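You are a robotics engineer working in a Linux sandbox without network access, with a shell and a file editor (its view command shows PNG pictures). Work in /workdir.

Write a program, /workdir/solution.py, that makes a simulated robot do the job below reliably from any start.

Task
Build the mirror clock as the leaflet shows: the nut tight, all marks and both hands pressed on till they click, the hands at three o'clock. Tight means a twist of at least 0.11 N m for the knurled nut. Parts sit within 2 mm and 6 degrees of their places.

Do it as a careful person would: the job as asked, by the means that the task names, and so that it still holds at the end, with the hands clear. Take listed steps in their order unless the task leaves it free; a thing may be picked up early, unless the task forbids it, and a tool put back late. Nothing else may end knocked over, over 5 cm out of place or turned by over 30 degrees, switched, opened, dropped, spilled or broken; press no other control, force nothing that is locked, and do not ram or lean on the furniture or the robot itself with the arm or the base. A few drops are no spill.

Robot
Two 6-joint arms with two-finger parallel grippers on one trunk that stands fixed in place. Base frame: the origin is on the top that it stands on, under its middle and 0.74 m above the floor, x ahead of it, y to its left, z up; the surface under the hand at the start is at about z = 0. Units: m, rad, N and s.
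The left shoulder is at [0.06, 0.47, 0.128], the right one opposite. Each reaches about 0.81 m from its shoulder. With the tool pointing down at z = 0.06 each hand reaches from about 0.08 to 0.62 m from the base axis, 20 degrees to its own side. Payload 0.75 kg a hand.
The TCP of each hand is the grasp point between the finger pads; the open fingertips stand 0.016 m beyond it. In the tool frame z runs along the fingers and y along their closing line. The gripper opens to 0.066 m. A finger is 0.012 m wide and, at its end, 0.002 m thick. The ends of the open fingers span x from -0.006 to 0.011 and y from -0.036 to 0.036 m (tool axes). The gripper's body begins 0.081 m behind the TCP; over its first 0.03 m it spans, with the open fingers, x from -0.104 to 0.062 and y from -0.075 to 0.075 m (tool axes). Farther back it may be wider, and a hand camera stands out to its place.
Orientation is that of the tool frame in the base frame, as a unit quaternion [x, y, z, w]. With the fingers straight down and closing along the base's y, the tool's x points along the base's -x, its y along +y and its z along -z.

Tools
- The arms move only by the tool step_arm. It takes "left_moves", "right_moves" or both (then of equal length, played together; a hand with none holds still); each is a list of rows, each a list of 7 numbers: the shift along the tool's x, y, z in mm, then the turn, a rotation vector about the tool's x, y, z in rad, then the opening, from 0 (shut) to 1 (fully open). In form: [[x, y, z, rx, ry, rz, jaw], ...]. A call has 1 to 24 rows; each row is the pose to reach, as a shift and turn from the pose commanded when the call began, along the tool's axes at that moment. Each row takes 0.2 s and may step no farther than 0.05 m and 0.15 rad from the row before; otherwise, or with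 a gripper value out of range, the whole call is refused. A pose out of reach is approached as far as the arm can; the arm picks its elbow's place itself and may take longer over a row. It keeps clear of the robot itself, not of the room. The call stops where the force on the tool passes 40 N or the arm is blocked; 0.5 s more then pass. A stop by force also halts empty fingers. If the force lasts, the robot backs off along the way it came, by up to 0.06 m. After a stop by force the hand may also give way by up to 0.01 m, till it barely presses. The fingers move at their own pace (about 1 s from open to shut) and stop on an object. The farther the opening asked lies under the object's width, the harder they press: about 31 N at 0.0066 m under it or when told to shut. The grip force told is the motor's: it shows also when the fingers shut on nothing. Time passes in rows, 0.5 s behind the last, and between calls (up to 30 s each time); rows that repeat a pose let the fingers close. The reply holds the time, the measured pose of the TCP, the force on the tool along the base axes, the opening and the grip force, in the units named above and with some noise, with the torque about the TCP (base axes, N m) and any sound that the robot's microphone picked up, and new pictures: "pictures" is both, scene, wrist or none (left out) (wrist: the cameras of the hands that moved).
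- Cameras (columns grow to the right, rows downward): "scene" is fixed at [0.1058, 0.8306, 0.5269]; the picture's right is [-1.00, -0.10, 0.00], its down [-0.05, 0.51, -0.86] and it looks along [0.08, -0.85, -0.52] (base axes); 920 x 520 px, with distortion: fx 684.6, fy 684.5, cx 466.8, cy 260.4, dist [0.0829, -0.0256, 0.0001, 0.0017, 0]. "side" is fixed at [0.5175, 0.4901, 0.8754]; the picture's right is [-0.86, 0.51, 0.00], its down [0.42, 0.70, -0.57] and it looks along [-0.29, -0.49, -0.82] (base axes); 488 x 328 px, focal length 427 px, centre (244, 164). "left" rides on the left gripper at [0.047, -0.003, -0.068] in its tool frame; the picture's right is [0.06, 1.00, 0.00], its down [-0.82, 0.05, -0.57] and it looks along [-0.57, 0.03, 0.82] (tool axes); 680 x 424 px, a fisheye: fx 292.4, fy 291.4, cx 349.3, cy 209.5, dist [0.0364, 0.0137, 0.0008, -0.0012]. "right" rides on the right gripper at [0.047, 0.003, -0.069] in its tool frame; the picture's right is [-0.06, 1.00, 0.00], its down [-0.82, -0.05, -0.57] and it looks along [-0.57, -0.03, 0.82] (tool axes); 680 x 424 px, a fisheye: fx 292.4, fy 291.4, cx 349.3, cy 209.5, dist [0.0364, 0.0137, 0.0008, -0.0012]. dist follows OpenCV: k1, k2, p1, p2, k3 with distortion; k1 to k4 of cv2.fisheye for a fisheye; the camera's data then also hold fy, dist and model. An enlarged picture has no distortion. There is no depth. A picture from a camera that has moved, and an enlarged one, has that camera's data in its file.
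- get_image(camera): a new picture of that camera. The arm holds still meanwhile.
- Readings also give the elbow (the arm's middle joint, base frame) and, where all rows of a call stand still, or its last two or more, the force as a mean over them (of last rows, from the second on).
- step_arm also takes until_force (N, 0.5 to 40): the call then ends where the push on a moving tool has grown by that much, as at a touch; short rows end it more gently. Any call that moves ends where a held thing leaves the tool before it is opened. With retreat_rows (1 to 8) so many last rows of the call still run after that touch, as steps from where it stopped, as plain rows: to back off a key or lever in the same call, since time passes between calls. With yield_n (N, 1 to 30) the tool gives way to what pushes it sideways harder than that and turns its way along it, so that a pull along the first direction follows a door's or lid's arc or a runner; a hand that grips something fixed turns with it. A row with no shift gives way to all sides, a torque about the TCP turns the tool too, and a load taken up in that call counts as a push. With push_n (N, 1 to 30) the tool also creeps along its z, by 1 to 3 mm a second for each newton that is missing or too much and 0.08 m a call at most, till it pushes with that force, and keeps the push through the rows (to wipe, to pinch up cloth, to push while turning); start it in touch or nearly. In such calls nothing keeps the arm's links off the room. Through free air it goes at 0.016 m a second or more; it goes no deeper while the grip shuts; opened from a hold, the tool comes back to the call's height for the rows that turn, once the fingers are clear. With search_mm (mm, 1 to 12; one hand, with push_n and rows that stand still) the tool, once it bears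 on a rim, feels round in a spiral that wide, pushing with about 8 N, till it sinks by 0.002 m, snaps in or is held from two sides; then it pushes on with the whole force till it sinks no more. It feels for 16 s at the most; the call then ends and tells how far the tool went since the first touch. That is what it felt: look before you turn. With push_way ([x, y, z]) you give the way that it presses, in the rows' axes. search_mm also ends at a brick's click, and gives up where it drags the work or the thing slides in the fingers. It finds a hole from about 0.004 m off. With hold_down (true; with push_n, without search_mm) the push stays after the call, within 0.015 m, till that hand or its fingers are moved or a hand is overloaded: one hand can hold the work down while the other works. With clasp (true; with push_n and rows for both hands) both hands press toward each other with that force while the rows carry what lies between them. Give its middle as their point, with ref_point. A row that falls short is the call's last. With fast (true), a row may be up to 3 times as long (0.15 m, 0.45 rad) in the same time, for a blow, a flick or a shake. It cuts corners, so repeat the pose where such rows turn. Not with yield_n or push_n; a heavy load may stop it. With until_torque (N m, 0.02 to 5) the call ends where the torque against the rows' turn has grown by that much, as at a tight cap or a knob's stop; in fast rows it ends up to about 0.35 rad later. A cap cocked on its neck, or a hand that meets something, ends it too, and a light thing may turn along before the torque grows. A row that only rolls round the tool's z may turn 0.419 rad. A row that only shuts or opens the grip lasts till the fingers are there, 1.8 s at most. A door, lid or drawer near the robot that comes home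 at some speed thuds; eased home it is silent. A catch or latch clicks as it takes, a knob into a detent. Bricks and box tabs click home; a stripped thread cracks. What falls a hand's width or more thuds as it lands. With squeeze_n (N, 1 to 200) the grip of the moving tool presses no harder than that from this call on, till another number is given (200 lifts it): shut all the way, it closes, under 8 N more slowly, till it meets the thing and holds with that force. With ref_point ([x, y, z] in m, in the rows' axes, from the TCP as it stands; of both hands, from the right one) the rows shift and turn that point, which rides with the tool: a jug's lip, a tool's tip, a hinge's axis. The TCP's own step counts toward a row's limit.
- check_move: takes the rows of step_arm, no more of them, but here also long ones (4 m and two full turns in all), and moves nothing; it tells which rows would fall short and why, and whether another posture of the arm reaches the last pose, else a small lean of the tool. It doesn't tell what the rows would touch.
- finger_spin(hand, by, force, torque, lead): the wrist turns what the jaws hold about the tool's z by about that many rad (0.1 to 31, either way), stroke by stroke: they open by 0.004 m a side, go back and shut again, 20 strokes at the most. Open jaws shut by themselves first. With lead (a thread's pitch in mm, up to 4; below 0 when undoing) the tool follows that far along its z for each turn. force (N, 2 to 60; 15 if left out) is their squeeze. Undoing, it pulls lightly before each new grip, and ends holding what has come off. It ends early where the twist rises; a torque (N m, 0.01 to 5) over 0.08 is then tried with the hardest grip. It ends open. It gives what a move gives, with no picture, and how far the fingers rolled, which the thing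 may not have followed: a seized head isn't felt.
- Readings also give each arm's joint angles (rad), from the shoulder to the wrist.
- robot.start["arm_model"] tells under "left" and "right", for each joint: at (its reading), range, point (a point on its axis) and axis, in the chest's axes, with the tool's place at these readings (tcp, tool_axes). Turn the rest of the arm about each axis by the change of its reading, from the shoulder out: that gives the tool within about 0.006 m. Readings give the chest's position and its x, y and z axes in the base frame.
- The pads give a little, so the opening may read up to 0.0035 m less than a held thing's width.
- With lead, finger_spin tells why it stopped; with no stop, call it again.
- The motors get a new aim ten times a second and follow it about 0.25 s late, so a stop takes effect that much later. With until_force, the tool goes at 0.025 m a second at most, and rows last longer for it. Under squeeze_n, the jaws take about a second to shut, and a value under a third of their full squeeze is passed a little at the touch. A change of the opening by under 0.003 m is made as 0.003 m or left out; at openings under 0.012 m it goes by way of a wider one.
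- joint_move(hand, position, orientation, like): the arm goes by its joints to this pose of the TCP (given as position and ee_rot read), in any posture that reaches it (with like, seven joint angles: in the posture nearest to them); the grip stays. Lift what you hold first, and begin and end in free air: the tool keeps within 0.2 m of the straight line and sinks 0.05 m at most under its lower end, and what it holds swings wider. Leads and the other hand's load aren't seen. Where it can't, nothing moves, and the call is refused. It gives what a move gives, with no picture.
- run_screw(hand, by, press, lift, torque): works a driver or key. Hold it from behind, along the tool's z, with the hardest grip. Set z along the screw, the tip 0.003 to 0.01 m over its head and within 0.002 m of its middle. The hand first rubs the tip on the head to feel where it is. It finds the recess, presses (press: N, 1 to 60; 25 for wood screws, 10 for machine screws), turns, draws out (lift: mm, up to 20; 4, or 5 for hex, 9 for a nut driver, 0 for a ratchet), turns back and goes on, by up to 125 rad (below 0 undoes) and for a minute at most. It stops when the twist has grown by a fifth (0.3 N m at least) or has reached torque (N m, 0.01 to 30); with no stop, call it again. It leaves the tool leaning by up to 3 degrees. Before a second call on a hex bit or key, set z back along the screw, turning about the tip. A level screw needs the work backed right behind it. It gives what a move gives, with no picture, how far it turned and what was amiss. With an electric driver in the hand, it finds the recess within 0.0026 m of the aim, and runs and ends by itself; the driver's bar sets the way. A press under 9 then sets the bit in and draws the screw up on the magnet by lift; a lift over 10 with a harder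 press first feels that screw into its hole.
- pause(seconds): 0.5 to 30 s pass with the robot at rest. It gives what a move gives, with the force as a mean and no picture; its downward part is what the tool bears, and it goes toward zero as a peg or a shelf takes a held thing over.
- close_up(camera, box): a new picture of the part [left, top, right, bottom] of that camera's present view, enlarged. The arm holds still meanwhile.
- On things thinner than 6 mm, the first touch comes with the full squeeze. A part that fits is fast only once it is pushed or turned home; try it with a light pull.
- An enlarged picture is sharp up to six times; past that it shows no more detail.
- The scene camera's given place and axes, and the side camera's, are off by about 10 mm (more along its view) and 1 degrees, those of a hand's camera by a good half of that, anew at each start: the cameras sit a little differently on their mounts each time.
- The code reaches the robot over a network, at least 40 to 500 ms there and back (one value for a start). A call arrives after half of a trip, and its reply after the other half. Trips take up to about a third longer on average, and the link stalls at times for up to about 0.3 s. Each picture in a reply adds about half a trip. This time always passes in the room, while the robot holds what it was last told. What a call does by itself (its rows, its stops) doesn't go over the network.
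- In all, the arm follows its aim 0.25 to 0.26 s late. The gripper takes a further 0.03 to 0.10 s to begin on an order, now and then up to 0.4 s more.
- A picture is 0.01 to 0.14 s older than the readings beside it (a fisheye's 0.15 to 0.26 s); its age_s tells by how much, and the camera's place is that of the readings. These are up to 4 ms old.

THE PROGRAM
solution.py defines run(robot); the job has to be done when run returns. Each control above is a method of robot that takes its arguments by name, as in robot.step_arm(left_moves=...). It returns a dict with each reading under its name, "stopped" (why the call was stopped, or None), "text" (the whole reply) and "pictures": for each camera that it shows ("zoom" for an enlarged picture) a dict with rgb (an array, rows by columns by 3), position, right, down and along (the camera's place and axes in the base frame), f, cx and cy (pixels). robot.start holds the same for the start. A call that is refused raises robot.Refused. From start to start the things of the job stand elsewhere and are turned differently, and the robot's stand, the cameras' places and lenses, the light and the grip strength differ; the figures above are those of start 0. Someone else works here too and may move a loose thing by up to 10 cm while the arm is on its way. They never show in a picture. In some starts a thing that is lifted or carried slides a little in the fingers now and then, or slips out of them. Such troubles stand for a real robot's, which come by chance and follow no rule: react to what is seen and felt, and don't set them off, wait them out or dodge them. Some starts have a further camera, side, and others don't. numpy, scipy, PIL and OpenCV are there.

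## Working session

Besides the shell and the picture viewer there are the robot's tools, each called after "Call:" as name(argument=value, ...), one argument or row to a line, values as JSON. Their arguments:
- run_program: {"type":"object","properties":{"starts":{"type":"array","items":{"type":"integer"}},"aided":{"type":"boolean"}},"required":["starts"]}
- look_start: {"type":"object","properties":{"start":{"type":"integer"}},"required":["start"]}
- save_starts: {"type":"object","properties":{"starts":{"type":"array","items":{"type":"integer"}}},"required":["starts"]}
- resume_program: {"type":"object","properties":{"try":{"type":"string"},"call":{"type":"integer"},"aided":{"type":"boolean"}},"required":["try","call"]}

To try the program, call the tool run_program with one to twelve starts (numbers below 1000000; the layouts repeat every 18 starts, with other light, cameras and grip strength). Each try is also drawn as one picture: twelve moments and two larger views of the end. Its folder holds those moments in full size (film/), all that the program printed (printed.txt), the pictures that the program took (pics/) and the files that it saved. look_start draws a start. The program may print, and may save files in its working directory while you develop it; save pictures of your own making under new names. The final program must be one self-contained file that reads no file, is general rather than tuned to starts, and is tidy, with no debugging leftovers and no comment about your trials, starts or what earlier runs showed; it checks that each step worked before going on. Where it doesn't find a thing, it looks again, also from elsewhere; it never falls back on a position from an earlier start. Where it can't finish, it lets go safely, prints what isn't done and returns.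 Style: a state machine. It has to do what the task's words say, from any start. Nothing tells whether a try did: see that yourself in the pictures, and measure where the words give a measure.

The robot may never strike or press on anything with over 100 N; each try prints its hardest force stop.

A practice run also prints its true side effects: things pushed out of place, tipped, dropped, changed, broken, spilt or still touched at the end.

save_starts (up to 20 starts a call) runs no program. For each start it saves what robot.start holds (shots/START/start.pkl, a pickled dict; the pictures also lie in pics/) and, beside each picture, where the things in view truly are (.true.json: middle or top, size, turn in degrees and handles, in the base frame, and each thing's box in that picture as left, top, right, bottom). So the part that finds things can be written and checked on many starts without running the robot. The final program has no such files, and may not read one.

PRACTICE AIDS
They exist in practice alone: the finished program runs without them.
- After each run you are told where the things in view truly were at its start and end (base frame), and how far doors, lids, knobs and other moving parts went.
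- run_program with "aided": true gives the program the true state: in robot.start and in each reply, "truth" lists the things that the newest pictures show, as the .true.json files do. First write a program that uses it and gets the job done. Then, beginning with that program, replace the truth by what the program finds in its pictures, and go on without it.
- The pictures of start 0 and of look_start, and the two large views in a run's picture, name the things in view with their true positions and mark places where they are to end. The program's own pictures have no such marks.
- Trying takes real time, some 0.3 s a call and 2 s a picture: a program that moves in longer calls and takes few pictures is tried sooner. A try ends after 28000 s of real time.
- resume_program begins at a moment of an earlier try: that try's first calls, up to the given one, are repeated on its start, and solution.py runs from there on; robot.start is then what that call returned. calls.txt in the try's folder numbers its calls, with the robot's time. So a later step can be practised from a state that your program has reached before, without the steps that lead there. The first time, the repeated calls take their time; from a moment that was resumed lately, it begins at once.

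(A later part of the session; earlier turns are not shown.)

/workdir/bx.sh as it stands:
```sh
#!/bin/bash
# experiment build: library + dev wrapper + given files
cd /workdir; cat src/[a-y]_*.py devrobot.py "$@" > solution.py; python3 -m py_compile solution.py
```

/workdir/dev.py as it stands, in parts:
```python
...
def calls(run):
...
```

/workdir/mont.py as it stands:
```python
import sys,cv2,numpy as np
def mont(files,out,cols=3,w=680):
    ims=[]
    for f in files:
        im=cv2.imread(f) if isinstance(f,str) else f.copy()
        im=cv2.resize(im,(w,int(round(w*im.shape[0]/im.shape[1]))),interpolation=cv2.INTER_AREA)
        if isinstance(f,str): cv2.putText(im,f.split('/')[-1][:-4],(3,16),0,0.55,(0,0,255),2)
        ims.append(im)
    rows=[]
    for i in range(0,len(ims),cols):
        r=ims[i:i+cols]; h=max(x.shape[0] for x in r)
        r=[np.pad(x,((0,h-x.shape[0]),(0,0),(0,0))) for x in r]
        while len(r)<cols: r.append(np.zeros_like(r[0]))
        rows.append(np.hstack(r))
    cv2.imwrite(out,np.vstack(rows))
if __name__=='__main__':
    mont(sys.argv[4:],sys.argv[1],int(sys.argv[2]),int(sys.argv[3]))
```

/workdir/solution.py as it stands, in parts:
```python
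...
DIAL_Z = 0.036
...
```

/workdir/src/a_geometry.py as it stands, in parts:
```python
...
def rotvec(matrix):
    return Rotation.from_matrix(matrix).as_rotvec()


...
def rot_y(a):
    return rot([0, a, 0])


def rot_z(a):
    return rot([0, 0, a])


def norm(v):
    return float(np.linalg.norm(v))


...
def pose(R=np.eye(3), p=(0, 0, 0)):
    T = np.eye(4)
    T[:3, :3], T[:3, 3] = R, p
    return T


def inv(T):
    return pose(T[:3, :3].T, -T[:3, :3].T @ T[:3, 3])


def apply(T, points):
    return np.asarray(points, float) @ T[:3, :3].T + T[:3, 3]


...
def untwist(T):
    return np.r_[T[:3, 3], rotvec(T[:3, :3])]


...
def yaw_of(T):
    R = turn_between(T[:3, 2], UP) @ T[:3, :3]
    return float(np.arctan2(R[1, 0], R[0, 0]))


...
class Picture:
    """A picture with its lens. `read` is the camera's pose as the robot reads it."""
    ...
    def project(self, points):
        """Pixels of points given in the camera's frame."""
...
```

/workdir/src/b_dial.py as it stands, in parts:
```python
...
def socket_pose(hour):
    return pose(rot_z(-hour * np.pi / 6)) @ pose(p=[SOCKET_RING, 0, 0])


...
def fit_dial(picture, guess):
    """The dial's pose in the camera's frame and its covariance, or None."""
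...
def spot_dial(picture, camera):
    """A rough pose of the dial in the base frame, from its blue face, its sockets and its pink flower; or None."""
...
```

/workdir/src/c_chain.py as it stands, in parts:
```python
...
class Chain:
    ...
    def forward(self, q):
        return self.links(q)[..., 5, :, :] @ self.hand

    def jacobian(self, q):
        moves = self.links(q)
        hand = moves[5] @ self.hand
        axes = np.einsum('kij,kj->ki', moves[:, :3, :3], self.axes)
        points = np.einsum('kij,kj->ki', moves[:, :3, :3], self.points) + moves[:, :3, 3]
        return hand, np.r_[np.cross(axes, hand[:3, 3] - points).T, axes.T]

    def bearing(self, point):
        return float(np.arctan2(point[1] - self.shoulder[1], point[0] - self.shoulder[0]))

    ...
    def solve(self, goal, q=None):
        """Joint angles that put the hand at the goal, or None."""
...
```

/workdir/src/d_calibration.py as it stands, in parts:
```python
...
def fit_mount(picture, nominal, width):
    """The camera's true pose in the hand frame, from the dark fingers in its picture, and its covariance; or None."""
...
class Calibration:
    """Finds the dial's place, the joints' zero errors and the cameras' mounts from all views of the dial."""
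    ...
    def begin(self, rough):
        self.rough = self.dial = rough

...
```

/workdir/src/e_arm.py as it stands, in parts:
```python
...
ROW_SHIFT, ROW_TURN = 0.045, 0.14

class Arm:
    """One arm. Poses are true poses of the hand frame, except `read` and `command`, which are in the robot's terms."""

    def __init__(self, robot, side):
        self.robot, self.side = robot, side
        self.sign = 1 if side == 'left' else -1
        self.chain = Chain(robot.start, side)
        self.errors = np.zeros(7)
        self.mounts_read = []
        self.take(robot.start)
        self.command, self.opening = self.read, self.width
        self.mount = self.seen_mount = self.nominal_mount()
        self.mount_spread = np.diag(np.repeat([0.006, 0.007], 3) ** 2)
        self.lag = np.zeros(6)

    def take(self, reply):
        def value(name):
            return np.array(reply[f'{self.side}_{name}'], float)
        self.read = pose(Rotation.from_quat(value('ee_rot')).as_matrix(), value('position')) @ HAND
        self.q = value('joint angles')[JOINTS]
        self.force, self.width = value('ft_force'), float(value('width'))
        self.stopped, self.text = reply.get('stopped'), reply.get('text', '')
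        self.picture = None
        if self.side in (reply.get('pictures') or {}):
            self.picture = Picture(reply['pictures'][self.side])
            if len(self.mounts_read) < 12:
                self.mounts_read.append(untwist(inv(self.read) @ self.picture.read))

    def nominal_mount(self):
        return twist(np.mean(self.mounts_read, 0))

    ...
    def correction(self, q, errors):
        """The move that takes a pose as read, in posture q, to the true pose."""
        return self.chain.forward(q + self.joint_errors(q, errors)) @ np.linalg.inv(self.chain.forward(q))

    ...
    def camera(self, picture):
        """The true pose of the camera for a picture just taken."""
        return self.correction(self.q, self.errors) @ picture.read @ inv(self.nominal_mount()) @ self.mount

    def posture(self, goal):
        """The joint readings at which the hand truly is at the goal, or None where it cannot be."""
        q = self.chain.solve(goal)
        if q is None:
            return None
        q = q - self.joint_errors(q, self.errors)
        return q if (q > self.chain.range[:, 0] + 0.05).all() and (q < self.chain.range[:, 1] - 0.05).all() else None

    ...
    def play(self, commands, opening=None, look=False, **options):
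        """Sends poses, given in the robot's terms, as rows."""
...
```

```bash
cd /workdir && python3 - <<'EOF'
s=open('src/e_arm.py').read()
s=s.replace("        self.lag = np.zeros(6)\n","        self.learnt = np.zeros((3, 6))\n")
s+='''
    def lag(self, q, way):
        """How far the joints end from their command in posture q, after a slow move in the given directions."""
        span = self.chain.span(self.chain.forward(q)[:3, 3])
        sag = np.array([0, 0.040 * span, 0.008, 0, 0.001, 0])
        friction = np.array([0.0042, 0.025 * span, 0.008, 0.002, 0.003, 0.0055])
        learnt = np.where(way > 0, self.learnt[0], np.where(way < 0, self.learnt[1], self.learnt[:2].mean(0)))
        return sag - way * friction + learnt

    def go(self, goal, opening=None, look=False, via=(), shift=ROW_SHIFT, **options):
        """Moves by way of the given poses to the goal, to within a few millimetres."""
        commands, before = [self.command], self.q
        for T in [*via, goal]:
            q = self.posture(T)
            if q is None:
                raise Trouble('a pose is out of reach')
            way = np.clip((q - before) / 0.03, -1, 1)
            commands += self.way(commands[-1], self.chain.forward(q - self.lag(q, 0.7 * way)), shift)
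            before = q
        self.play(commands[1:] + commands[-1:] * look, opening, look, **options)

    def step_joints(self, change, look=False, rows=2, **options):
        """A small move of the joints, with their friction allowed for."""
        way = np.sign(change) * (np.abs(change) > 0.0004)
        before, now = self.q, self.chain.solve(self.command, self.q)
        expected = self.lag(before + change, way)
        aim = before + change - expected
        aim = np.where(way * (aim - now) < np.abs(change) * np.abs(way), now + change, aim)
        aim = np.where((way == 0) & (np.arange(6) > 2), now, aim)
        poses = list(self.chain.forward(np.linspace(now, aim, rows + 1)[1:]))
        self.play(poses + poses[-1:] * look, look=look, **options)
        moved = way * (self.q - before) > 0.002
        for k, direction in enumerate((1, -1)):
            self.learnt[k] += 0.4 * (moved & (way == direction)) * np.clip(self.q - aim - expected, -0.006, 0.006)

    def miss(self, goal, hand=None):
        hand = self.hand if hand is None else hand
        return np.r_[goal[:3, 3] - hand[:3, 3], rotvec(goal[:3, :3] @ hand[:3, :3].T)]

    def correct(self, miss, coarse, look=False, **options):
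        """One correction. Unless it is coarse, the shoulder and waist stand still and the wrist leans a little."""
        J = self.chain.jacobian(self.q)[1]
        change = np.zeros(6)
        if coarse:
            change = np.linalg.solve(J, miss)
        else:
            free = [2, 3, 4, 5] if abs(miss[2]) > 0.001 else [3, 4, 5]
            weights = np.array([1, 1, 1, 0.003, 0.003, 0.1])
            change[free] = np.linalg.lstsq(weights[:, None] * J[:, free], weights * miss, rcond=None)[0]
        self.step_joints(change, look, rows=max(2, int(norm(miss[:3]) / 0.008) + 1), **options)

    def settle(self, goal, across=0.0008, up=0.0012):
        for attempt in range(5):
            miss = self.miss(goal)
            if norm(miss[:2]) < across and abs(miss[2]) < up and norm(miss[3:]) < 0.03:
                return
            self.correct(miss, norm(miss[:2]) > 0.004 or norm(miss[3:5]) > 0.025)
'''
s=s.replace("class Arm:",'''class Trouble(Exception):
    """A step did not work."""


class Arm:''')
open('src/e_arm.py','w').write(s)
EOF
cat > devrobot.py <<'EOF'


# ---- development wrapper (not part of the final program)
import pickle as _pk, time as _tm, traceback as _tb
np.set_printoptions(precision=4,suppress=True,linewidth=200)
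_LOG=open('log.txt','w',buffering=1)
def say(*a):
    print(*[np.round(x,4) if isinstance(x,(np.ndarray,float)) else x for x in a],file=_LOG)
def mm(x): return np.round(np.asarray(x)*1000,1)
class Recorder:
    def __init__(s,robot):
        s._r=robot; s.start=robot.start; s.Refused=robot.Refused; s._f=open('calls.pkl','wb'); s.n=0; s.npic=0; s.truth=robot.start.get('truth'); s.t=0
        _pk.dump(('start',{},s._strip(robot.start)),s._f)
    def _strip(s,r):
        r=dict(r); r['pictures']={k:{a:b for a,b in v.items() if a!='rgb'} for k,v in r.get('pictures',{}).items()}
        return r
    def __getattr__(s,name):
        def call(**kw):
            s.n+=1
            r=getattr(s._r,name)(**kw)
            s.npic+=len(r.get('pictures',{}))
            if r.get('truth'): s.truth=r['truth']
            _pk.dump((name,kw,s._strip(r)),s._f); s._f.flush()
            side=kw.get('hand') or ('left' if 'left_moves' in kw else 'right' if 'right_moves' in kw else None)
            if side and 'time_s' in r:
                s.t=r['time_s']
                extra=[l for l in r['text'].split('\n') if l and not l.startswith(('left_','right_','chest','time_s')) and 'joints allow' not in l]
                opts={k:v for k,v in kw.items() if not k.endswith('_moves') and k not in('hand','pictures','position','orientation')}
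                say(f"  [{s.n} {name[:5]} {side[0]} t{r['time_s']:.0f} n{len(kw.get(side+'_moves',[]))}"+(f" pic{s.npic}" if r.get('pictures') else '')+']',opts or '',mm(r[side+'_position']),'F',r[side+'_ft_force'],'w',r[side+'_width'],r[side+'_gripper_force'],r['stopped'] or '',extra or '')
            elif r.get('pictures'): say(f"  [{s.n} {name} pic{s.npic}]")
            return r
        return call
def guarded(f):
    def run(robot):
        try: f(Recorder(robot))
        except Exception: say(_tb.format_exc()); print(_tb.format_exc()[-600:])
    return run
EOF
cat > xbase.py <<'EOF'

def flat(x,y,z,yaw): return pose(rot_z(yaw),[x,y,z])
def lifted(T,h): return pose(p=[0,0,h])@T
class X:
    def __init__(s,robot):
        s.robot=robot; s.arms=[Arm(robot,n) for n in('left','right')]; s.cal=Calibration(s.arms); s.L,s.R=s.arms
        for a in s.arms:
            a.seen_mount,a.mount_spread=fit_mount(a.picture,a.nominal_mount(),a.width); a.mount=a.seen_mount
        for a in s.arms: s.see(a,a.picture)
    def see(s,a,p):
        cam=a.camera(p); f=None
        if len(s.cal.views[a])>=1: f=fit_dial(p,inv(cam)@s.cal.dial)
        if f is None and p.fisheye:
            D=spot_dial(p,cam)
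            if D is None: return None
            if s.cal.dial is None: s.cal.begin(pose(rot_z(yaw_of(D)),[*D[:2,3],DIAL_Z]))
            f=fit_dial(p,inv(cam)@D)
        if f is None: say('no dial'); return None
        e=untwist(inv(s.cal.dial)@cam@f[0]); s.cal.add(a,p,f[0],f[1])
        say('dial pred',mm(e),'n',f[2],'dial',mm(s.cal.dial[:3,3]),round(yaw_of(s.cal.dial),3),mm(a.errors))
        return s.cal.dial@inv(f[0])
    def sync(s,a,T):
        q=a.posture(T); c=a.chain.forward(q-a.lag(q,np.zeros(6))); t=c@inv(HAND)
        a.take(s.robot.joint_move(hand=a.side,position=t[:3,3].tolist(),orientation=Rotation.from_matrix(t[:3,:3]).as_quat().tolist())); a.command=c
    def park(s,a):
        p=[0.27,a.sign*0.36,0.17]; a.go(flat(*p,a.chain.bearing(p)),via=[lifted(a.hand,max(0,0.12-a.hand[2,3]))])
    def calibrate(s,a):
        for k,(back,side,h,head,lean) in enumerate([(0.06,0,0.14,0,0),(0.05,0.04,0.12,-1.1,0),(0.14,0,0.12,0,-0.35),(0.05,-0.04,0.12,1.1,0)]):
            D=s.cal.dial[:3,3]; b=a.chain.bearing(D); r=min(a.chain.span(D)-back,0.51)
            p=a.chain.shoulder+rot_z(b)@[r,side,0]; T=flat(p[0],p[1],h,b+head)@pose(rot_y(lean))
            if k==0: s.sync(a,a.hand)
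            a.go(T,look=True); s.see(a,a.picture)
    def zoom(s,a,point,half):
        p=a.picture or Picture(s.robot.get_image(camera=a.side)['pictures'][a.side]); c=apply(inv(a.camera(p)),point); u=p.project(c); r=half*p.f[0]/norm(c)
        return Picture(s.robot.close_up(camera=a.side,box=[int(u[0]-r),int(u[1]-r),int(u[0]+r),int(u[1]+r)])['pictures']['zoom'])
EOF
cat > e3.py <<'EOF'
@guarded
def run(robot):
    T0=robot.start['truth']; x=X(robot)
    x.park(x.L); x.calibrate(x.R); x.park(x.R); x.calibrate(x.L)
    a=x.L
    marks=[t for t in T0 if 'round' in t['name'] and t['centre'][1]>0.08 and t['tilt']==0]
    for t,hour,off,mode in zip(marks,(7,11,8,10),(0,0.0015,0.003,0),('plain','plain','search','push')):
        say('=====',t,hour,mode)
        c=np.array(t['centre']); yaw=a.chain.bearing(c); G=flat(*c,yaw)
        a.go(lifted(G,0.04),opening=0.04,via=[lifted(a.hand,max(0,0.1-a.hand[2,3])),lifted(G,0.09)],look=True); x.zoom(a,c,0.03)
        a.go(lifted(G,0.008)); say('miss',mm(a.miss(lifted(G,0.008)))); a.settle(G); say('miss',mm(a.miss(G)))
        a.play([a.command],look=True); x.zoom(a,c,0.03)
        a.play([a.command],opening=0,look=True); x.zoom(a,c,0.03)
        S=x.cal.dial@socket_pose(hour); p=S[:3,3]+[off,0,0]; H=flat(*p,a.chain.bearing(p))
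        a.go(lifted(H,0.03),via=[lifted(G,0.08),lifted(H,0.07)],look=True); x.see(a,a.picture); x.zoom(a,a.hand[:3,3],0.03)
        a.go(lifted(H,0.016)); a.settle(lifted(H,0.012),0.0005); say('miss',mm(a.miss(lifted(H,0.012))))
        a.play([a.command],look=True); x.see(a,a.picture); say('miss',mm(a.miss(lifted(H,0.012)))); x.zoom(a,a.hand[:3,3],0.03)
        if mode=='plain':
            for k in range(7):
                a.play([lifted(a.command,-0.003)]*2); say('hand-socket',mm(a.hand[:3,3]-S[:3,3]))
                if a.stopped: break
        elif mode=='search':
            a.play([a.command]*4,push_n=15,search_mm=4); say('hand-socket',mm(a.hand[:3,3]-S[:3,3]))
        else:
            for f in (5,12,20,28):
                a.play([a.command]*6,push_n=f); say('hand-socket',mm(a.hand[:3,3]-S[:3,3]))
        a.play([a.command],look=True); x.see(a,a.picture); x.zoom(a,a.hand[:3,3],0.03)
        a.play([a.command],opening=0.034)
        a.play([lifted(a.command,0.02),lifted(a.command,0.045)]); x.sync(a,lifted(H,0.05)); a.play([a.command],look=True); x.see(a,a.picture); x.zoom(a,p,0.03)
        say([u for u in robot.truth if norm(np.array(u['centre'])-p)<0.02],'socket',mm(S[:3,3]))
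EOF
./bx.sh xbase.py e3.py
```

```text
(no output)
```

Call:
run_program(
  starts=[0],
  aided=true,
)

```text
start 0: the program ran to its end; ended at 167 s after 136 calls; force stops 0; side effects: none; picture: runs/008_start0/film.png
truly, at the start (base frame, m): centre rosette middle [0.378, 0.243, 0.013], turned -49.0 degrees; yellow round mark middle [0.259, -0.241, 0.016], turned -152.0 degrees; green round mark middle [0.287, -0.365, 0.011], turned -179.0 degrees; red diamond mark middle [0.32, -0.182, 0.016], turned -39.0 degrees; green round mark middle [0.157, -0.161, 0.011], turned -91.0 degrees; yellow round mark middle [0.165, -0.278, 0.012], turned -74.0 degrees; red diamond mark middle [0.215, -0.24, 0.016], turned 12.0 degrees; yellow round mark middle [0.272, 0.162, 0.016], turned 29.0 degrees; green round mark middle [0.27, 0.22, 0.016], turned 46.0 degrees; red diamond mark middle [0.158, 0.359, 0.008], turned -61.0 degrees; green round mark middle [0.117, 0.213, 0.008], turned 60.0 degrees; yellow round mark middle [0.218, 0.183, 0.016], turned 1.0 degrees; red diamond mark middle [0.115, 0.106, 0.008], turned -130.0 degrees; knurled nut middle [0.374, -0.329, 0.013], turned 102.0 degrees; hour hand middle [0.372, 0.149, 0.013], turned 147.0 degrees; minute hand middle [0.399, -0.248, 0.015], turned 155.0 degrees
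truly, at the end (base frame, m): centre rosette middle [0.378, 0.243, 0.013], turned -49.0 degrees; yellow round mark middle [0.259, -0.241, 0.016], turned -152.0 degrees; green round mark middle [0.287, -0.365, 0.011], turned -179.0 degrees; red diamond mark middle [0.32, -0.182, 0.016], turned -39.0 degrees; green round mark middle [0.157, -0.161, 0.011], turned -91.0 degrees; yellow round mark middle [0.165, -0.278, 0.012], turned -74.0 degrees; red diamond mark middle [0.215, -0.24, 0.016], turned 12.0 degrees; yellow round mark middle [0.224, 0.038, 0.039], turned 10.0 degrees; green round mark middle [0.393, 0.038, 0.039], turned 46.0 degrees; red diamond mark middle [0.158, 0.359, 0.008], turned -61.0 degrees; green round mark middle [0.26, 0.073, 0.039], turned 80.0 degrees; yellow round mark middle [0.357, 0.074, 0.039], turned 5.0 degrees; red diamond mark middle [0.115, 0.106, 0.008], turned -130.0 degrees; knurled nut middle [0.374, -0.329, 0.012], turned 102.0 degrees; hour hand middle [0.372, 0.149, 0.013], turned 147.0 degrees; minute hand middle [0.399, -0.248, 0.014], turned 155.0 degrees
```

```bash
cd /workdir && cut -c1-330 runs/008_start0/log.txt
```

```text
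dial pred [  1.7  -5.7   8.9 -44.8  17.2 -14.1] n 37 dial [307.   -3.7  36. ] -0.004 [  0.3   1.2   1.7 -41.5  19.9   0.7  -0. ]
dial pred [-7.2  5.6  6.9 44.5 -0.7 37.6] n 62 dial [303.4 -11.3  36. ] -0.002 [  6.7   5.6  -4.9 -25.2  33.5  39.3   0. ]
  [1 step_ l t3 n7]  [277.1 353.3 194.8] F [5.6, -3.9, 3.5] w 0.066 0.0  
  [2 joint r t4 n0]  [ 319.6 -149.1  232.1] F [0.3, 1.0, -0.5] w 0.066 0.2  
  [3 step_ r t6 n9 pic1]  [276.4 -58.3 156. ] F [-5.2, -8.8, -2.6] w 0.066 0.0  
dial pred [-0.2  0.1 -0.3 -0.2  1.8  2.4] n 87 dial [303.1 -11.3  36. ] -0.004 [  7.8   4.6  -3.7 -25.1  33.   43.5  -2.1]
  [4 step_ r t9 n9 pic2]  [249.7 -30.7 138.8] F [-1.3, -5.5, 0.6] w 0.066 0.0  
dial pred [-0.8 -0.6 -0.1 -0.3 -2.5 -4.1] n 82 dial [303.3 -12.   36. ] -0.001 [  5.1   3.   -1.3 -24.9  31.6  37.   -2.8]
  [5 step_ r t12 n10 pic3]  [ 237.7 -132.4  139.3] F [2.6, 10.2, 0.4] w 0.066 0.2  
dial pred [-0.8 -0.9 -0.3  1.   1.7  0.3] n 47 dial [303.7 -11.2  36. ] 0.0 [  4.9   7.   -8.  -25.1  34.   35.   -7.5]
  [6 step_ r t15 n10 pic4]  [318.1 -68.8 137. ] F [-7.7, -11.4, -2.8] w 0.066 0.0  
dial pred [ 1.   0.4  0.  -1.7  1.4  0.1] n 85 dial [303.8 -10.6  36. ] 0.0 [  5.    7.3  -8.3 -24.9  33.2  35.3  -8.2]
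  [7 step_ r t19 n14]  [ 275.5 -351.   185.6] F [6.3, 4.3, 3.0] w 0.066 0.1  
  [8 joint l t20 n0]  [275.6 354.4 193.4] F [-2.4, 3.0, -4.0] w 0.066 0.0  
  [9 step_ l t22 n10 pic5]  [279.7  36.8 160.2] F [-6.7, 12.1, -3.8] w 0.066 0.0  
dial pred [-1.   2.2 -1.   4.3  8.9 -1.7] n 82 dial [305.8 -10.9  36.1] -0.005 [ 12.8  11.1 -10.9 -36.7  15.   11.5  -7.7]
  [10 step_ l t25 n9 pic6]  [317.2  47.5 139.5] F [-3.4, 4.8, 1.2] w 0.066 0.0  
dial pred [-0.5  2.3 -0.9  5.3 -1.8 -1.3] n 79 dial [304.8 -10.5  36.1] -0.003 [ 13.7  10.   -9.8 -33.2  16.2  13.1  -7.8]
  [11 step_ l t28 n10 pic7]  [241.3 118.2 137.3] F [5.4, -8.5, 0.4] w 0.066 0.0  
dial pred [-0.1  1.5  0.4  1.9  1.6  0.5] n 46 dial [304.9 -10.1  36.2] -0.003 [ 13.3   8.9  -8.5 -33.4  16.   12.4  -9.9]
  [12 step_ l t31 n10 pic8]  [247.5  13.8 138.2] F [-5.4, 12.8, -2.0] w 0.066 0.0  
dial pred [ 0.3  0.8 -0.1  2.   0.2  4.6] n 78 dial [305.  -10.3  36.2] -0.003 [ 13.5  10.5 -11.  -33.7  16.3  12.4 -12.1]
===== {'name': 'yellow round mark', 'centre': [0.272, 0.162, 0.016], 'size': [0.022, 0.022, 0.016], 'yaw': 29.0, 'tilt': 0, 'foot_top_z': [0.008, 0.024]} 7 plain
  [13 step_ l t34 n11 pic9]  [272.  157.7  74.7] F [1.3, -0.1, 2.9] w 0.04 0.2  
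  [14 close_up pic10]
  [15 step_ l t35 n1]  [271.6 158.5  43.1] F [-0.3, -2.0, 4.1] w 0.04 0.1  
miss [ 1.9  0.7 -1.7  4.6  0.3 -0.8]
  [16 step_ l t36 n2]  [271.5 160.9  31.4] F [5.3, -6.2, -1.1] w 0.04 0.1  
  [17 step_ l t37 n2]  [273.5 158.9  34.6] F [-5.8, 6.3, 0.3] w 0.04 0.0  
miss [-0.   0.2 -1.2 -1.3  5.5 -0.3]
  [18 step_ l t38 n1 pic11]  [273.8 158.8  34.6] F [-5.2, 5.4, 1.1] w 0.04 0.0  
  [19 close_up pic12]
  [20 step_ l t40 n1 pic13]  [274.  158.7  34.6] F [-6.4, 6.8, 0.7] w 0.0205 30.7  
  [21 close_up pic14]
  [22 step_ l t42 n8 pic15]  [223.5  37.3  85.1] F [0.8, -0.7, 3.6] w 0.0205 30.8  
dial pred [-0.3  0.3 -1.2  0.3  1.7  0.1] n 45 dial [305.6 -10.5  36.2] -0.005 [ 12.6  12.5 -14.8 -34.   18.3  10.3 -13.2]
  [23 close_up pic16]
  [24 step_ l t44 n1]  [224.4  36.2  72.3] F [1.2, -0.4, 4.0] w 0.0205 30.9  
  [25 step_ l t45 n2]  [223.   36.9  65.2] F [2.7, -7.6, 3.6] w 0.0205 31.0  
  [26 step_ l t46 n2]  [221.9  35.1  65.4] F [-2.1, 3.7, -0.9] w 0.0205 30.7  
  [27 step_ l t47 n2]  [221.8  36.7  65.6] F [-3.3, 9.7, -0.8] w 0.0205 30.9  
  [28 step_ l t48 n2]  [223.7  35.2  65.4] F [0.3, -0.4, 0.7] w 0.0205 30.3  
  [29 step_ l t49 n2]  [222.4  35.2  65.8] F [0.5, -1.7, -0.4] w 0.0205 31.3  
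miss [ 0.1  0.5 -0.  22.1 -2.6  1.5]
  [30 step_ l t50 n1 pic17]  [222.3  35.3  65.8] F [0.8, -3.4, -1.0] w 0.0205 30.1  
dial pred [-0.2  0.2  0.2  0.9  1.6  0.6] n 39 dial [305.7 -10.6  36.3] -0.005 [ 12.4  13.2 -15.6 -34.2  18.3   9.8 -14.5]
miss [-0.   0.5  0.  22.2 -2.3  1.9]
  [31 close_up pic18]
  [32 step_ l t51 n2]  [222.8  33.9  65.8] F [1.3, -4.5, 1.8] w 0.0205 31.0  
hand-socket [ 0.5 -2.  12. ]
  [33 step_ l t52 n2]  [222.8  34.   63.9] F [1.3, -4.0, 1.5] w 0.0205 31.0  
hand-socket [ 0.5 -2.1 10. ]
  [34 step_ l t54 n2]  [223.1  33.6  62.9] F [0.9, -2.1, 3.1] w 0.0205 31.4  
hand-socket [ 0.8 -2.5  9. ]
  [35 step_ l t55 n2]  [222.9  33.5  61.6] F [0.6, -1.0, 6.1] w 0.0205 30.7  
hand-socket [ 0.6 -2.6  7.7]
  [36 step_ l t56 n2]  [223.1  33.2  61.3] F [2.3, -4.9, 10.6] w 0.0205 31.5  
hand-socket [ 0.9 -3.   7.4]
  [37 step_ l t57 n2]  [223.2  33.   61.1] F [0.0, -1.9, 14.1] w 0.0205 31.1  
hand-socket [ 0.9 -3.2  7.2]
  [38 step_ l t58 n2]  [223.2  33.4  59.3] F [0.1, 1.4, 16.2] w 0.0205 31.3  ['heard: snap']
hand-socket [ 1.  -2.9  5.4]
  [39 step_ l t59 n1 pic19]  [223.2  33.3  59.2] F [-1.4, 1.7, 15.5] w 0.0205 31.3  
dial pred [-0.2  0.  -0.2  0.7  1.1  0.9] n 36 dial [305.6 -10.5  36.3] -0.005 [ 12.6  12.4 -14.6 -34.5  17.8  10.  -13.5]
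  [40 close_up pic20]
  [41 step_ l t61 n1]  [223.6  32.8  59.5] F [1.2, -2.2, 0.1] w 0.0345 0.1  
  [42 step_ l t62 n2]  [221.2  37.6  80.4] F [0.3, -1.2, -4.9] w 0.0345 0.0  
  [43 joint l t63 n0]  [222.6  38.2  94.2] F [0.8, -0.2, -5.4] w 0.0345 0.0  
  [44 step_ l t64 n1 pic21]  [222.7  38.1  95.2] F [1.7, 0.4, -5.1] w 0.0345 0.0  
dial pred [-0.1 -0.3  0.   1.   1.   0.8] n 48 dial [305.4 -10.4  36.3] -0.004 [ 12.9  11.7 -13.4 -34.6  17.2  10.6 -13. ]
  [45 close_up pic22]
[{'name': 'yellow round mark', 'centre': [0.224, 0.038, 0.039], 'size': [0.022, 0.022, 0.016], 'yaw': 10.0, 'tilt': 0, 'foot_top_z': [0.031, 0.047]}] socket [221.7  38.2  36.2]
===== {'name': 'green round mark', 'centre': [0.27, 0.22, 0.016], 'size': [0.022, 0.022, 0.016], 'yaw': 46.0, 'tilt': 0, 'foot_top_z': [0.008, 0.024]} 11 plain
  [46 step_ l t67 n9 pic23]  [268.8 218.8  72.9] F [-1.0, -1.6, 3.3] w 0.0405 0.0  
  [47 close_up pic24]
  [48 step_ l t68 n1]  [269.8 218.5  41.3] F [-0.7, -0.9, 3.2] w 0.0405 0.0  
miss [ 0.8 -1.1 -0.3  4.8  4.5  5.5]
  [49 step_ l t69 n2]  [269.6 217.6  32.4] F [3.1, -4.7, -0.6] w 0.0405 0.0  
  [50 step_ l t70 n2]  [271.1 217.1  33.9] F [-4.6, 6.0, 0.5] w 0.0405 0.0  
miss [-0.3  0.3 -0.8  3.4  0.7 -2.9]
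  [51 step_ l t71 n1 pic25]  [271.3 216.9  33.9] F [-5.6, 5.9, 0.3] w 0.0405 0.0  
  [52 close_up pic26]
  [53 step_ l t73 n1 pic27]  [271.7 216.9  33.8] F [-6.0, 5.1, 1.3] w 0.0202 31.4  
  [54 close_up pic28]
  [55 step_ l t75 n9 pic29]  [395.2  35.6  90.8] F [-0.4, -1.6, 4.0] w 0.0202 31.0  
dial pred [ 0.4  0.6 -0.2 -5.  -0.2  0.1] n 46 dial [304.9 -10.1  36.3] -0.003 [ 14.    9.9 -10.9 -34.3  16.3  12.4 -12.4]
  [56 close_up pic30]
  [57 step_ l t77 n1]  [395.5  35.2  74. ] F [0.1, -0.4, 3.0] w 0.0202 31.0  
  [58 step_ l t78 n2]  [394.   35.4  65.7] F [6.0, -7.4, 1.8] w 0.0202 31.1  
  [59 step_ l t79 n2]  [394.5  33.5  65.1] F [7.2, -8.2, 1.4] w 0.0202 31.1  
  [60 step_ l t80 n2]  [393.9  35.3  65. ] F [3.5, -5.5, -0.5] w 0.0202 31.3  
miss [-0.  -0.5  0.7  9.7  2.1  0.1]
  [61 step_ l t81 n1 pic31]  [393.9  35.4  65. ] F [4.7, -5.1, 1.5] w 0.0202 30.9  
dial pred [ 0.1  0.3  0.3 -3.6 -0.5  0.1] n 49 dial [304.7 -10.   36.4] -0.003 [ 14.5   9.2 -10.3 -34.2  16.1  13.2  -9.3]
miss [ 0.2 -0.5  0.7  9.5  2.  -2. ]
  [62 close_up pic32]
  [63 step_ l t82 n2]  [394.2  35.5  64.3] F [5.8, -8.2, 1.1] w 0.0202 30.7  
hand-socket [ 1.6  0.6 10.6]
  [64 step_ l t83 n2]  [394.   35.5  61.5] F [5.8, -8.4, 1.9] w 0.0202 30.9  
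hand-socket [1.4 0.6 7.8]
  [65 step_ l t84 n2]  [393.9  34.8  60.6] F [7.7, -9.6, 6.4] w 0.0205 30.9  
hand-socket [ 1.3 -0.2  6.8]
  [66 step_ l t85 n2]  [393.9  34.7  60.5] F [5.1, -7.3, 8.3] w 0.0205 30.5  
hand-socket [ 1.3 -0.3  6.7]
  [67 step_ l t86 n2]  [393.8  34.1  57.4] F [1.4, -2.6, 5.1] w 0.0205 30.7  
hand-socket [ 1.2 -1.   3.6]
  [68 step_ l t88 n2]  [393.9  34.   57.2] F [2.2, -3.1, 8.0] w 0.0205 31.4  
hand-socket [ 1.3 -1.1  3.4]
  [69 step_ l t89 n2]  [394.  34.  57.] F [3.6, -5.0, 12.5] w 0.0205 30.9  
hand-socket [ 1.5 -1.1  3.2]
  [70 step_ l t89 n1 pic33]  [394.1  33.9  57. ] F [3.0, -5.5, 12.9] w 0.0205 30.8  
dial pred [ 0.3  0.2  0.1 -3.1  0.3 -0.4] n 50 dial [304.6  -9.9  36.4] -0.003 [ 14.8   8.7  -9.7 -34.4  16.   13.7  -8.3]
  [71 close_up pic34]
  [72 step_ l t91 n1]  [394.6  33.4  56.7] F [5.8, -8.3, 1.6] w 0.0345 0.1  
  [73 step_ l t92 n2]  [392.5  37.7  80.5] F [-1.7, 2.9, -4.3] w 0.0345 0.0  
  [74 joint l t93 n0]  [393.8  36.8  98.5] F [-4.7, 6.2, -4.4] w 0.0345 0.0  
  [75 step_ l t94 n1 pic35]  [393.8  36.7  99. ] F [-4.0, 6.5, -4.7] w 0.0345 0.1  
dial pred [ 0.2 -0.2  0.2 -2.7  0.3 -0.7] n 57 dial [304.6 -10.   36.4] -0.003 [ 14.9   8.7 -10.  -34.7  16.3  14.   -7.3]
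  [76 close_up pic36]
[{'name': 'green round mark', 'centre': [0.393, 0.038, 0.039], 'size': [0.022, 0.022, 0.016], 'yaw': 46.0, 'tilt': 0, 'foot_top_z': [0.031, 0.047]}] socket [389.1  37.4  36.3]
===== {'name': 'green round mark', 'centre': [0.117, 0.213, 0.008], 'size': [0.022, 0.022, 0.016], 'yaw': 60.0, 'tilt': 0, 'foot_top_z': [0.0, 0.016]} 8 search
  [77 step_ l t98 n13 pic37]  [116.8 209.2  63.4] F [-0.5, -1.1, 3.6] w 0.0405 0.0  
  [78 close_up pic38]
  [79 step_ l t99 n1]  [118.3 209.1  32.6] F [0.5, -1.1, 2.6] w 0.0405 0.0  
miss [-1.7  0.5 -0.2  0.6  1.  -1.1]
  [80 step_ l t100 n2]  [117.6 209.2  25.1] F [0.2, -2.6, 1.6] w 0.0405 0.1  
  [81 step_ l t102 n2]  [117.7 209.3  25.9] F [0.2, 6.6, -0.5] w 0.0405 0.0  
  [82 step_ l t103 n2]  [117.2 210.3  24. ] F [0.6, -5.6, -0.6] w 0.0405 0.1  
miss [-0.4 -0.7  0.5  5.2 -1.  -1.6]
  [83 step_ l t103 n1 pic39]  [117.  210.6  23.7] F [1.2, -4.6, -0.8] w 0.0405 0.1  
  [84 close_up pic40]
  [85 step_ l t105 n1 pic41]  [116.8 211.1  23.6] F [1.5, -7.6, -0.2] w 0.0205 31.6  
  [86 close_up pic42]
  [87 step_ l t108 n9 pic43]  [258.7  71.4  82.8] F [0.6, -1.6, 3.5] w 0.0205 30.9  
dial pred [ 0.1 -0.4 -0.4 -0.5 -0.2 -0.3] n 53 dial [304.5  -9.8  36.4] -0.003 [ 14.9   7.9  -9.  -34.7  16.   13.9  -5.4]
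  [88 close_up pic44]
  [89 step_ l t109 n1]  [258.7  70.8  72. ] F [0.3, -1.2, 3.4] w 0.0205 30.9  
  [90 step_ l t110 n2]  [260.2  71.6  64.7] F [2.9, -6.8, 1.0] w 0.0205 30.7  
  [91 step_ l t111 n2]  [261.9  70.7  63.8] F [0.8, -4.0, -0.2] w 0.0205 30.6  
  [92 step_ l t112 n2]  [261.5  70.8  64.7] F [-5.7, 8.8, 0.0] w 0.0205 30.8  
  [93 step_ l t113 n2]  [261.7  70.4  64.8] F [-1.8, 2.0, 0.7] w 0.0205 31.4  
miss [-0.1 -0.1  0.7  2.   0.8 -2.5]
  [94 step_ l t114 n1 pic45]  [261.7  70.4  64.8] F [-1.2, 2.5, -0.5] w 0.0205 30.6  
dial pred [ 0.3 -0.1  0.3  1.2  0.1  0. ] n 50 dial [304.6  -9.8  36.4] -0.003 [ 14.7   7.6  -8.2 -34.5  15.3  13.5  -6.1]
miss [-0.1 -0.2  0.8  2.2  0.8 -2.4]
  [95 close_up pic46]
  [96 step_ l t125 n4] {'push_n': 15, 'search_mm': 4} [258.7  70.7  53.1] F [0.7, -3.5, 3.2] w 0.0205 30.8 stopped in row 4 (left hand): it sank and bears again, or is held from two sides; the commanded pose is now the measured one ['the left tool went since the first touch: [-0.0039, 0.0036, -0.0067]', 'heard: snap', 'stopped i
hand-socket [ 0.1 -0.1 -0.6]
  [97 step_ l t126 n1 pic47]  [258.7  70.7  53.2] F [-0.1, -2.2, 2.6] w 0.0205 30.8  
dial pred [ 0.4 -0.4  0.1  0.5  0.1  0.7] n 45 dial [304.6  -9.7  36.4] -0.003 [ 14.6   7.   -7.  -34.6  14.5  13.4  -6.1]
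  [98 close_up pic48]
  [99 step_ l t127 n1]  [258.1  71.2  53.2] F [-1.0, 2.9, -0.1] w 0.0345 0.1  
  [100 step_ l t129 n2]  [257.8  71.4  89.2] F [0.1, -0.7, -5.5] w 0.0345 0.0  
  [101 joint l t130 n0]  [258.6  70.6 102.4] F [-3.2, 6.5, -1.8] w 0.0345 0.1  
  [102 step_ l t130 n1 pic49]  [258.6  70.5 102.7] F [-2.7, 4.7, -2.0] w 0.0345 0.0  
dial pred [ 0.2 -0.6 -0.1  0.2  0.3  0.1] n 66 dial [304.5  -9.6  36.4] -0.003 [ 14.6   6.5  -6.3 -34.6  14.2  13.4  -5.2]
  [103 close_up pic50]
[{'name': 'green round mark', 'centre': [0.26, 0.073, 0.039], 'size': [0.022, 0.022, 0.016], 'yaw': 80.0, 'tilt': 0, 'foot_top_z': [0.031, 0.047]}] socket [256.6  73.6  36.4]
===== {'name': 'yellow round mark', 'centre': [0.218, 0.183, 0.016], 'size': [0.022, 0.022, 0.016], 'yaw': 1.0, 'tilt': 0, 'foot_top_z': [0.008, 0.024]} 10 push
  [104 step_ l t133 n7 pic51]  [217.9 175.9  72.4] F [0.3, -0.8, 4.2] w 0.0405 0.1  
  [105 close_up pic52]
  [106 step_ l t134 n1]  [218.2 175.7  42.1] F [-0.2, -1.1, 4.2] w 0.0405 0.0  
miss [ 1.3  3.4 -1.2  2.9 -0.6  1.9]
  [107 step_ l t135 n2]  [218.5 180.4  32.8] F [3.3, -3.0, 1.8] w 0.0405 0.1  
  [108 step_ l t136 n2]  [220.2 179.2  32.2] F [-1.1, 2.5, -0.3] w 0.0405 0.0  
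  [109 step_ l t137 n2]  [219.5 177.9  33.1] F [-4.4, 6.6, 0.3] w 0.0405 0.1  
  [110 step_ l t138 n2]  [219.1 179.9  33.2] F [0.0, 0.4, -2.2] w 0.0405 0.0  
  [111 step_ l t139 n2]  [219.8 178.8  33.2] F [0.2, -0.5, -0.1] w 0.0405 0.1  
miss [-0.2  0.3 -0.3 -3.1  0.3 -1.7]
  [112 step_ l t140 n1 pic53]  [219.8 178.8  33.3] F [-0.4, -0.2, -0.4] w 0.0405 0.1  
  [113 close_up pic54]
  [114 step_ l t142 n1 pic55]  [219.8 178.8  33.3] F [-0.6, 1.2, -0.4] w 0.0202 30.8  
  [115 close_up pic56]
  [116 step_ l t145 n8 pic57]  [357.9  71.4  83.8] F [0.5, -0.4, 3.1] w 0.0202 31.5  
dial pred [ 0.3 -0.9 -0.9 -2.1 -0.5  0.4] n 53 dial [304.5  -9.5  36.4] -0.003 [ 14.5   5.9  -5.6 -34.6  14.1  13.1  -4.6]
  [117 close_up pic58]
  [118 step_ l t146 n1]  [358.1  71.2  72.9] F [1.5, -0.4, 3.7] w 0.0202 30.6  
  [119 step_ l t147 n2]  [355.6  70.2  65.5] F [2.2, -3.0, 1.8] w 0.0202 31.1  
  [120 step_ l t148 n2]  [356.6  69.3  65.3] F [-1.7, 2.7, -0.5] w 0.0202 30.8  
  [121 step_ l t149 n2]  [356.6  70.9  62.8] F [6.9, -7.6, -0.1] w 0.0202 31.3  
  [122 step_ l t150 n2]  [354.3  72.2  66.9] F [-6.2, 7.0, -2.0] w 0.0202 30.9  
  [123 step_ l t151 n2]  [355.6  71.3  64.2] F [4.5, -5.6, 1.6] w 0.0202 30.3  
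miss [ 0.8 -0.7  1.5 10.7 -6.   1. ]
  [124 step_ l t152 n1 pic59]  [355.7  71.8  63.3] F [4.1, -5.6, 1.1] w 0.0202 30.8  
dial pred [ 0.4 -0.3  0.4 -1.4  0.8 -0.1] n 37 dial [304.6  -9.3  36.4] -0.003 [ 14.4   5.4  -4.7 -34.7  13.6  12.7  -4. ]
miss [ 0.6 -1.5  2.4  7.2 -4.1  1.3]
  [125 close_up pic60]
  [126 step_ l t154 n6] {'push_n': 5} [357.   69.7  60.2] F [1.9, -2.2, 7.8] w 0.0205 30.7  
hand-socket [ 0.8 -0.9  6.4]
  [127 step_ l t156 n6] {'push_n': 12} [358.8  68.3  57.8] F [2.0, -2.8, 15.7] w 0.0205 30.4  
hand-socket [ 2.6 -2.5  4. ]
  [128 step_ l t158 n6] {'push_n': 20} [359.2  67.6  54.4] F [0.1, 1.1, 20.0] w 0.0205 30.9  
hand-socket [ 3.1 -3.4  0.5]
  [129 step_ l t160 n6] {'push_n': 28} [360.2  66.6  52.9] F [-2.3, 3.6, 32.2] w 0.0205 31.1  
hand-socket [ 4.1 -4.6 -1. ]
  [130 step_ l t161 n1 pic61]  [360.2  66.6  52.9] F [-3.2, 4.4, 32.1] w 0.0205 30.8  
dial pred [ 0.1 -0.3 -0.2 -2.1  0.8 -0.9] n 34 dial [304.6  -9.2  36.3] -0.004 [ 14.2   4.8  -3.7 -34.8  13.1  12.3  -3.5]
  [131 close_up pic62]
  [132 step_ l t163 n1]  [358.7  64.   53.7] F [4.9, -7.5, 2.1] w 0.0343 0.0  ["left hand out of reach, approached as far as the arm can: row 1 (row 1: the arm can't take that pose from this posture; short by 0.0 m and 0.052 rad)"]
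  [133 step_ l t164 n2]  [352.2  73.   53.5] F [2.9, -4.4, -4.4] w 0.0345 0.1  
  [134 joint l t165 n0]  [354.8  71.4  97.6] F [-2.6, 4.6, -3.8] w 0.0345 0.1  
  [135 step_ l t166 n1 pic63]  [354.9  71.4  98.1] F [-2.8, 4.1, -3.9] w 0.0345 0.1  
dial pred [ 0.4 -0.7  0.2 -1.1 -0.2  1.2] n 60 dial [304.6  -9.1  36.3] -0.004 [ 14.1   4.6  -3.5 -34.8  13.1  11.9  -3.3]
  [136 close_up pic64]
[{'name': 'yellow round mark', 'centre': [0.357, 0.074, 0.039], 'size': [0.022, 0.022, 0.016], 'yaw': 5.0, 'tilt': 0, 'foot_top_z': [0.031, 0.047]}] socket [353.   73.7  36.4]
```

```bash
cd /workdir && python3 - <<'EOF'
from dev import *
C=calls('008_start0')
for i in (38,96,129,132,133):
    print(i,[ (k,v) for k,v in C[i][2].items() if k not in('text','pictures','truth') and not k.startswith(('right','chest'))]); print([l for l in C[i][2]['text'].split('\n') if not l.startswith(('right_','left_','chest'))])
P=lambda k:glob.glob(f'runs/008_start0/pics/{k:03d}_*.png')[0]
print(sorted(os.listdir('runs/008_start0/pics'))[:16])
print(C[19][2]['pictures']['zoom']['file'])
mont([list(C[i][2]['pictures'].values())[0]['file'] for i in (14,19,21,31,40,45,62,71,76,98,131,136)],'my/m.jpg',4,420)
EOF
```

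```text
38 [('stopped', None), ('time_s', 57.7), ('left_position', [0.2232, 0.0334, 0.0593]), ('left_ee_rot', [0.564, 0.825, -0.034, 0.014]), ('left_ft_force', [0.1, 1.4, 16.2]), ('left_torque', [0.44, 0.05, 0.06]), ('left_width', 0.0205), ('left_gripper_force', 31.3), ('left_joint angles', [1.196, 0.426, 0.0, 1.548, 0.045, 1.107, -0.024]), ('left_elbow', [0.1249, 0.3041, 0.377]), ("left joints allow a turn about the tool's z of", [2.967, -2.967]), ('heard', 'snap')]
['time_s: 57.7', "left joints allow a turn about the tool's z of: [2.967, -2.967]", 'heard: snap']
96 [('stopped', 'stopped in row 4 (left hand): it sank and bears again, or is held from two sides; the commanded pose is now the measured one'), ('time_s', 125.1), ('left_position', [0.2587, 0.0707, 0.0531]), ('left_ee_rot', [0.52, 0.853, -0.027, 0.012]), ('left_ft_force', [0.7, -3.5, 3.2]), ('left_mean force', [0.08, 0.05, 10.12]), ('left_torque', [0.36, -0.11, 0.03]), ('left_width', 0.0205), ('left_gripper_force', 30.8), ('left_joint angles', [1.094, 0.38, 0.0, 1.646, 0.038, 1.068, -0.019]), ('left_elbow', [0.1372, 0.322, 0.3842]), ("left joints allow a turn about the tool's z of", [2.967, -2.967]), ('the left tool went since the first touch', [-0.0039, 0.0036, -0.0067]), ('heard', 'snap'), ('stopped in row 4 (left hand)', 'it sank and bears again, or is held from two sides; the commanded pose is now the measured one')]
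['time_s: 125.1', "left joints allow a turn about the tool's z of: [2.967, -2.967]", 'the left tool went since the first touch: [-0.0039, 0.0036, -0.0067]', 'heard: snap', 'stopped in row 4 (left hand): it sank and bears again, or is held from two sides; the commanded pose is now the measured one']
129 [('stopped', None), ('time_s', 160.1), ('left_position', [0.3602, 0.0666, 0.0529]), ('left_ee_rot', [0.446, 0.894, -0.032, 0.022]), ('left_ft_force', [-2.3, 3.6, 32.2]), ('left_mean force', [-1.56, 2.88, 27.84]), ('left_torque', [0.75, 0.33, 0.1]), ('left_width', 0.0205), ('left_gripper_force', 31.1), ('left_joint angles', [0.916, 0.548, 0.0, 1.367, 0.04, 1.161, -0.026]), ('left_elbow', [0.1859, 0.306, 0.3529]), ("left joints allow a turn about the tool's z of", [2.967, -2.967])]
['time_s: 160.1', "left joints allow a turn about the tool's z of: [2.967, -2.967]"]
132 [('stopped', None), ('time_s', 163.3), ('left_position', [0.3587, 0.064, 0.0537]), ('left_ee_rot', [0.449, 0.893, -0.034, 0.025]), ('left_ft_force', [4.9, -7.5, 2.1]), ('left_mean force', [4.06, -6.42, 2.57]), ('left_torque', [0.11, 0.14, 0.02]), ('left_width', 0.0343), ('left_gripper_force', 0.0), ('left_joint angles', [0.922, 0.546, 0.0, 1.368, 0.042, 1.154, -0.026]), ('left_elbow', [0.1851, 0.3051, 0.3538]), ('left hand out of reach, approached as far as the arm can', "row 1 (row 1: the arm can't take that pose from this posture; short by 0.0 m and 0.052 rad)"), ("left joints allow a turn about the tool's z of", [2.967, -2.967])]
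['time_s: 163.3', "left hand out of reach, approached as far as the arm can: row 1 (row 1: the arm can't take that pose from this posture; short by 0.0 m and 0.052 rad)", "left joints allow a turn about the tool's z of: [2.967, -2.967]"]
133 [('stopped', None), ('time_s', 164.3), ('left_position', [0.3522, 0.073, 0.0535]), ('left_ee_rot', [0.449, 0.893, -0.028, 0.016]), ('left_ft_force', [2.9, -4.4, -4.4]), ('left_torque', [-0.08, -0.05, 0.05]), ('left_width', 0.0345), ('left_gripper_force', 0.1), ('left_joint angles', [0.922, 0.524, 0.0, 1.407, 0.04, 1.161, -0.026]), ('left_elbow', [0.1818, 0.31, 0.3581]), ("left joints allow a turn about the tool's z of", [2.967, -2.967])]
['time_s: 164.3', "left joints allow a turn about the tool's z of: [2.967, -2.967]"]
['000_left.json', '000_left.png', '000_right.json', '000_right.png', '000_scene.json', '000_scene.png', '000_side.json', '000_side.png', '003_right.json', '003_right.png', '005_right.json', '005_right.png', '006_right.json', '006_right.png', '008_right.json', '008_right.png']
/workdir/runs/008_start0/pics/025_zoom.png
```

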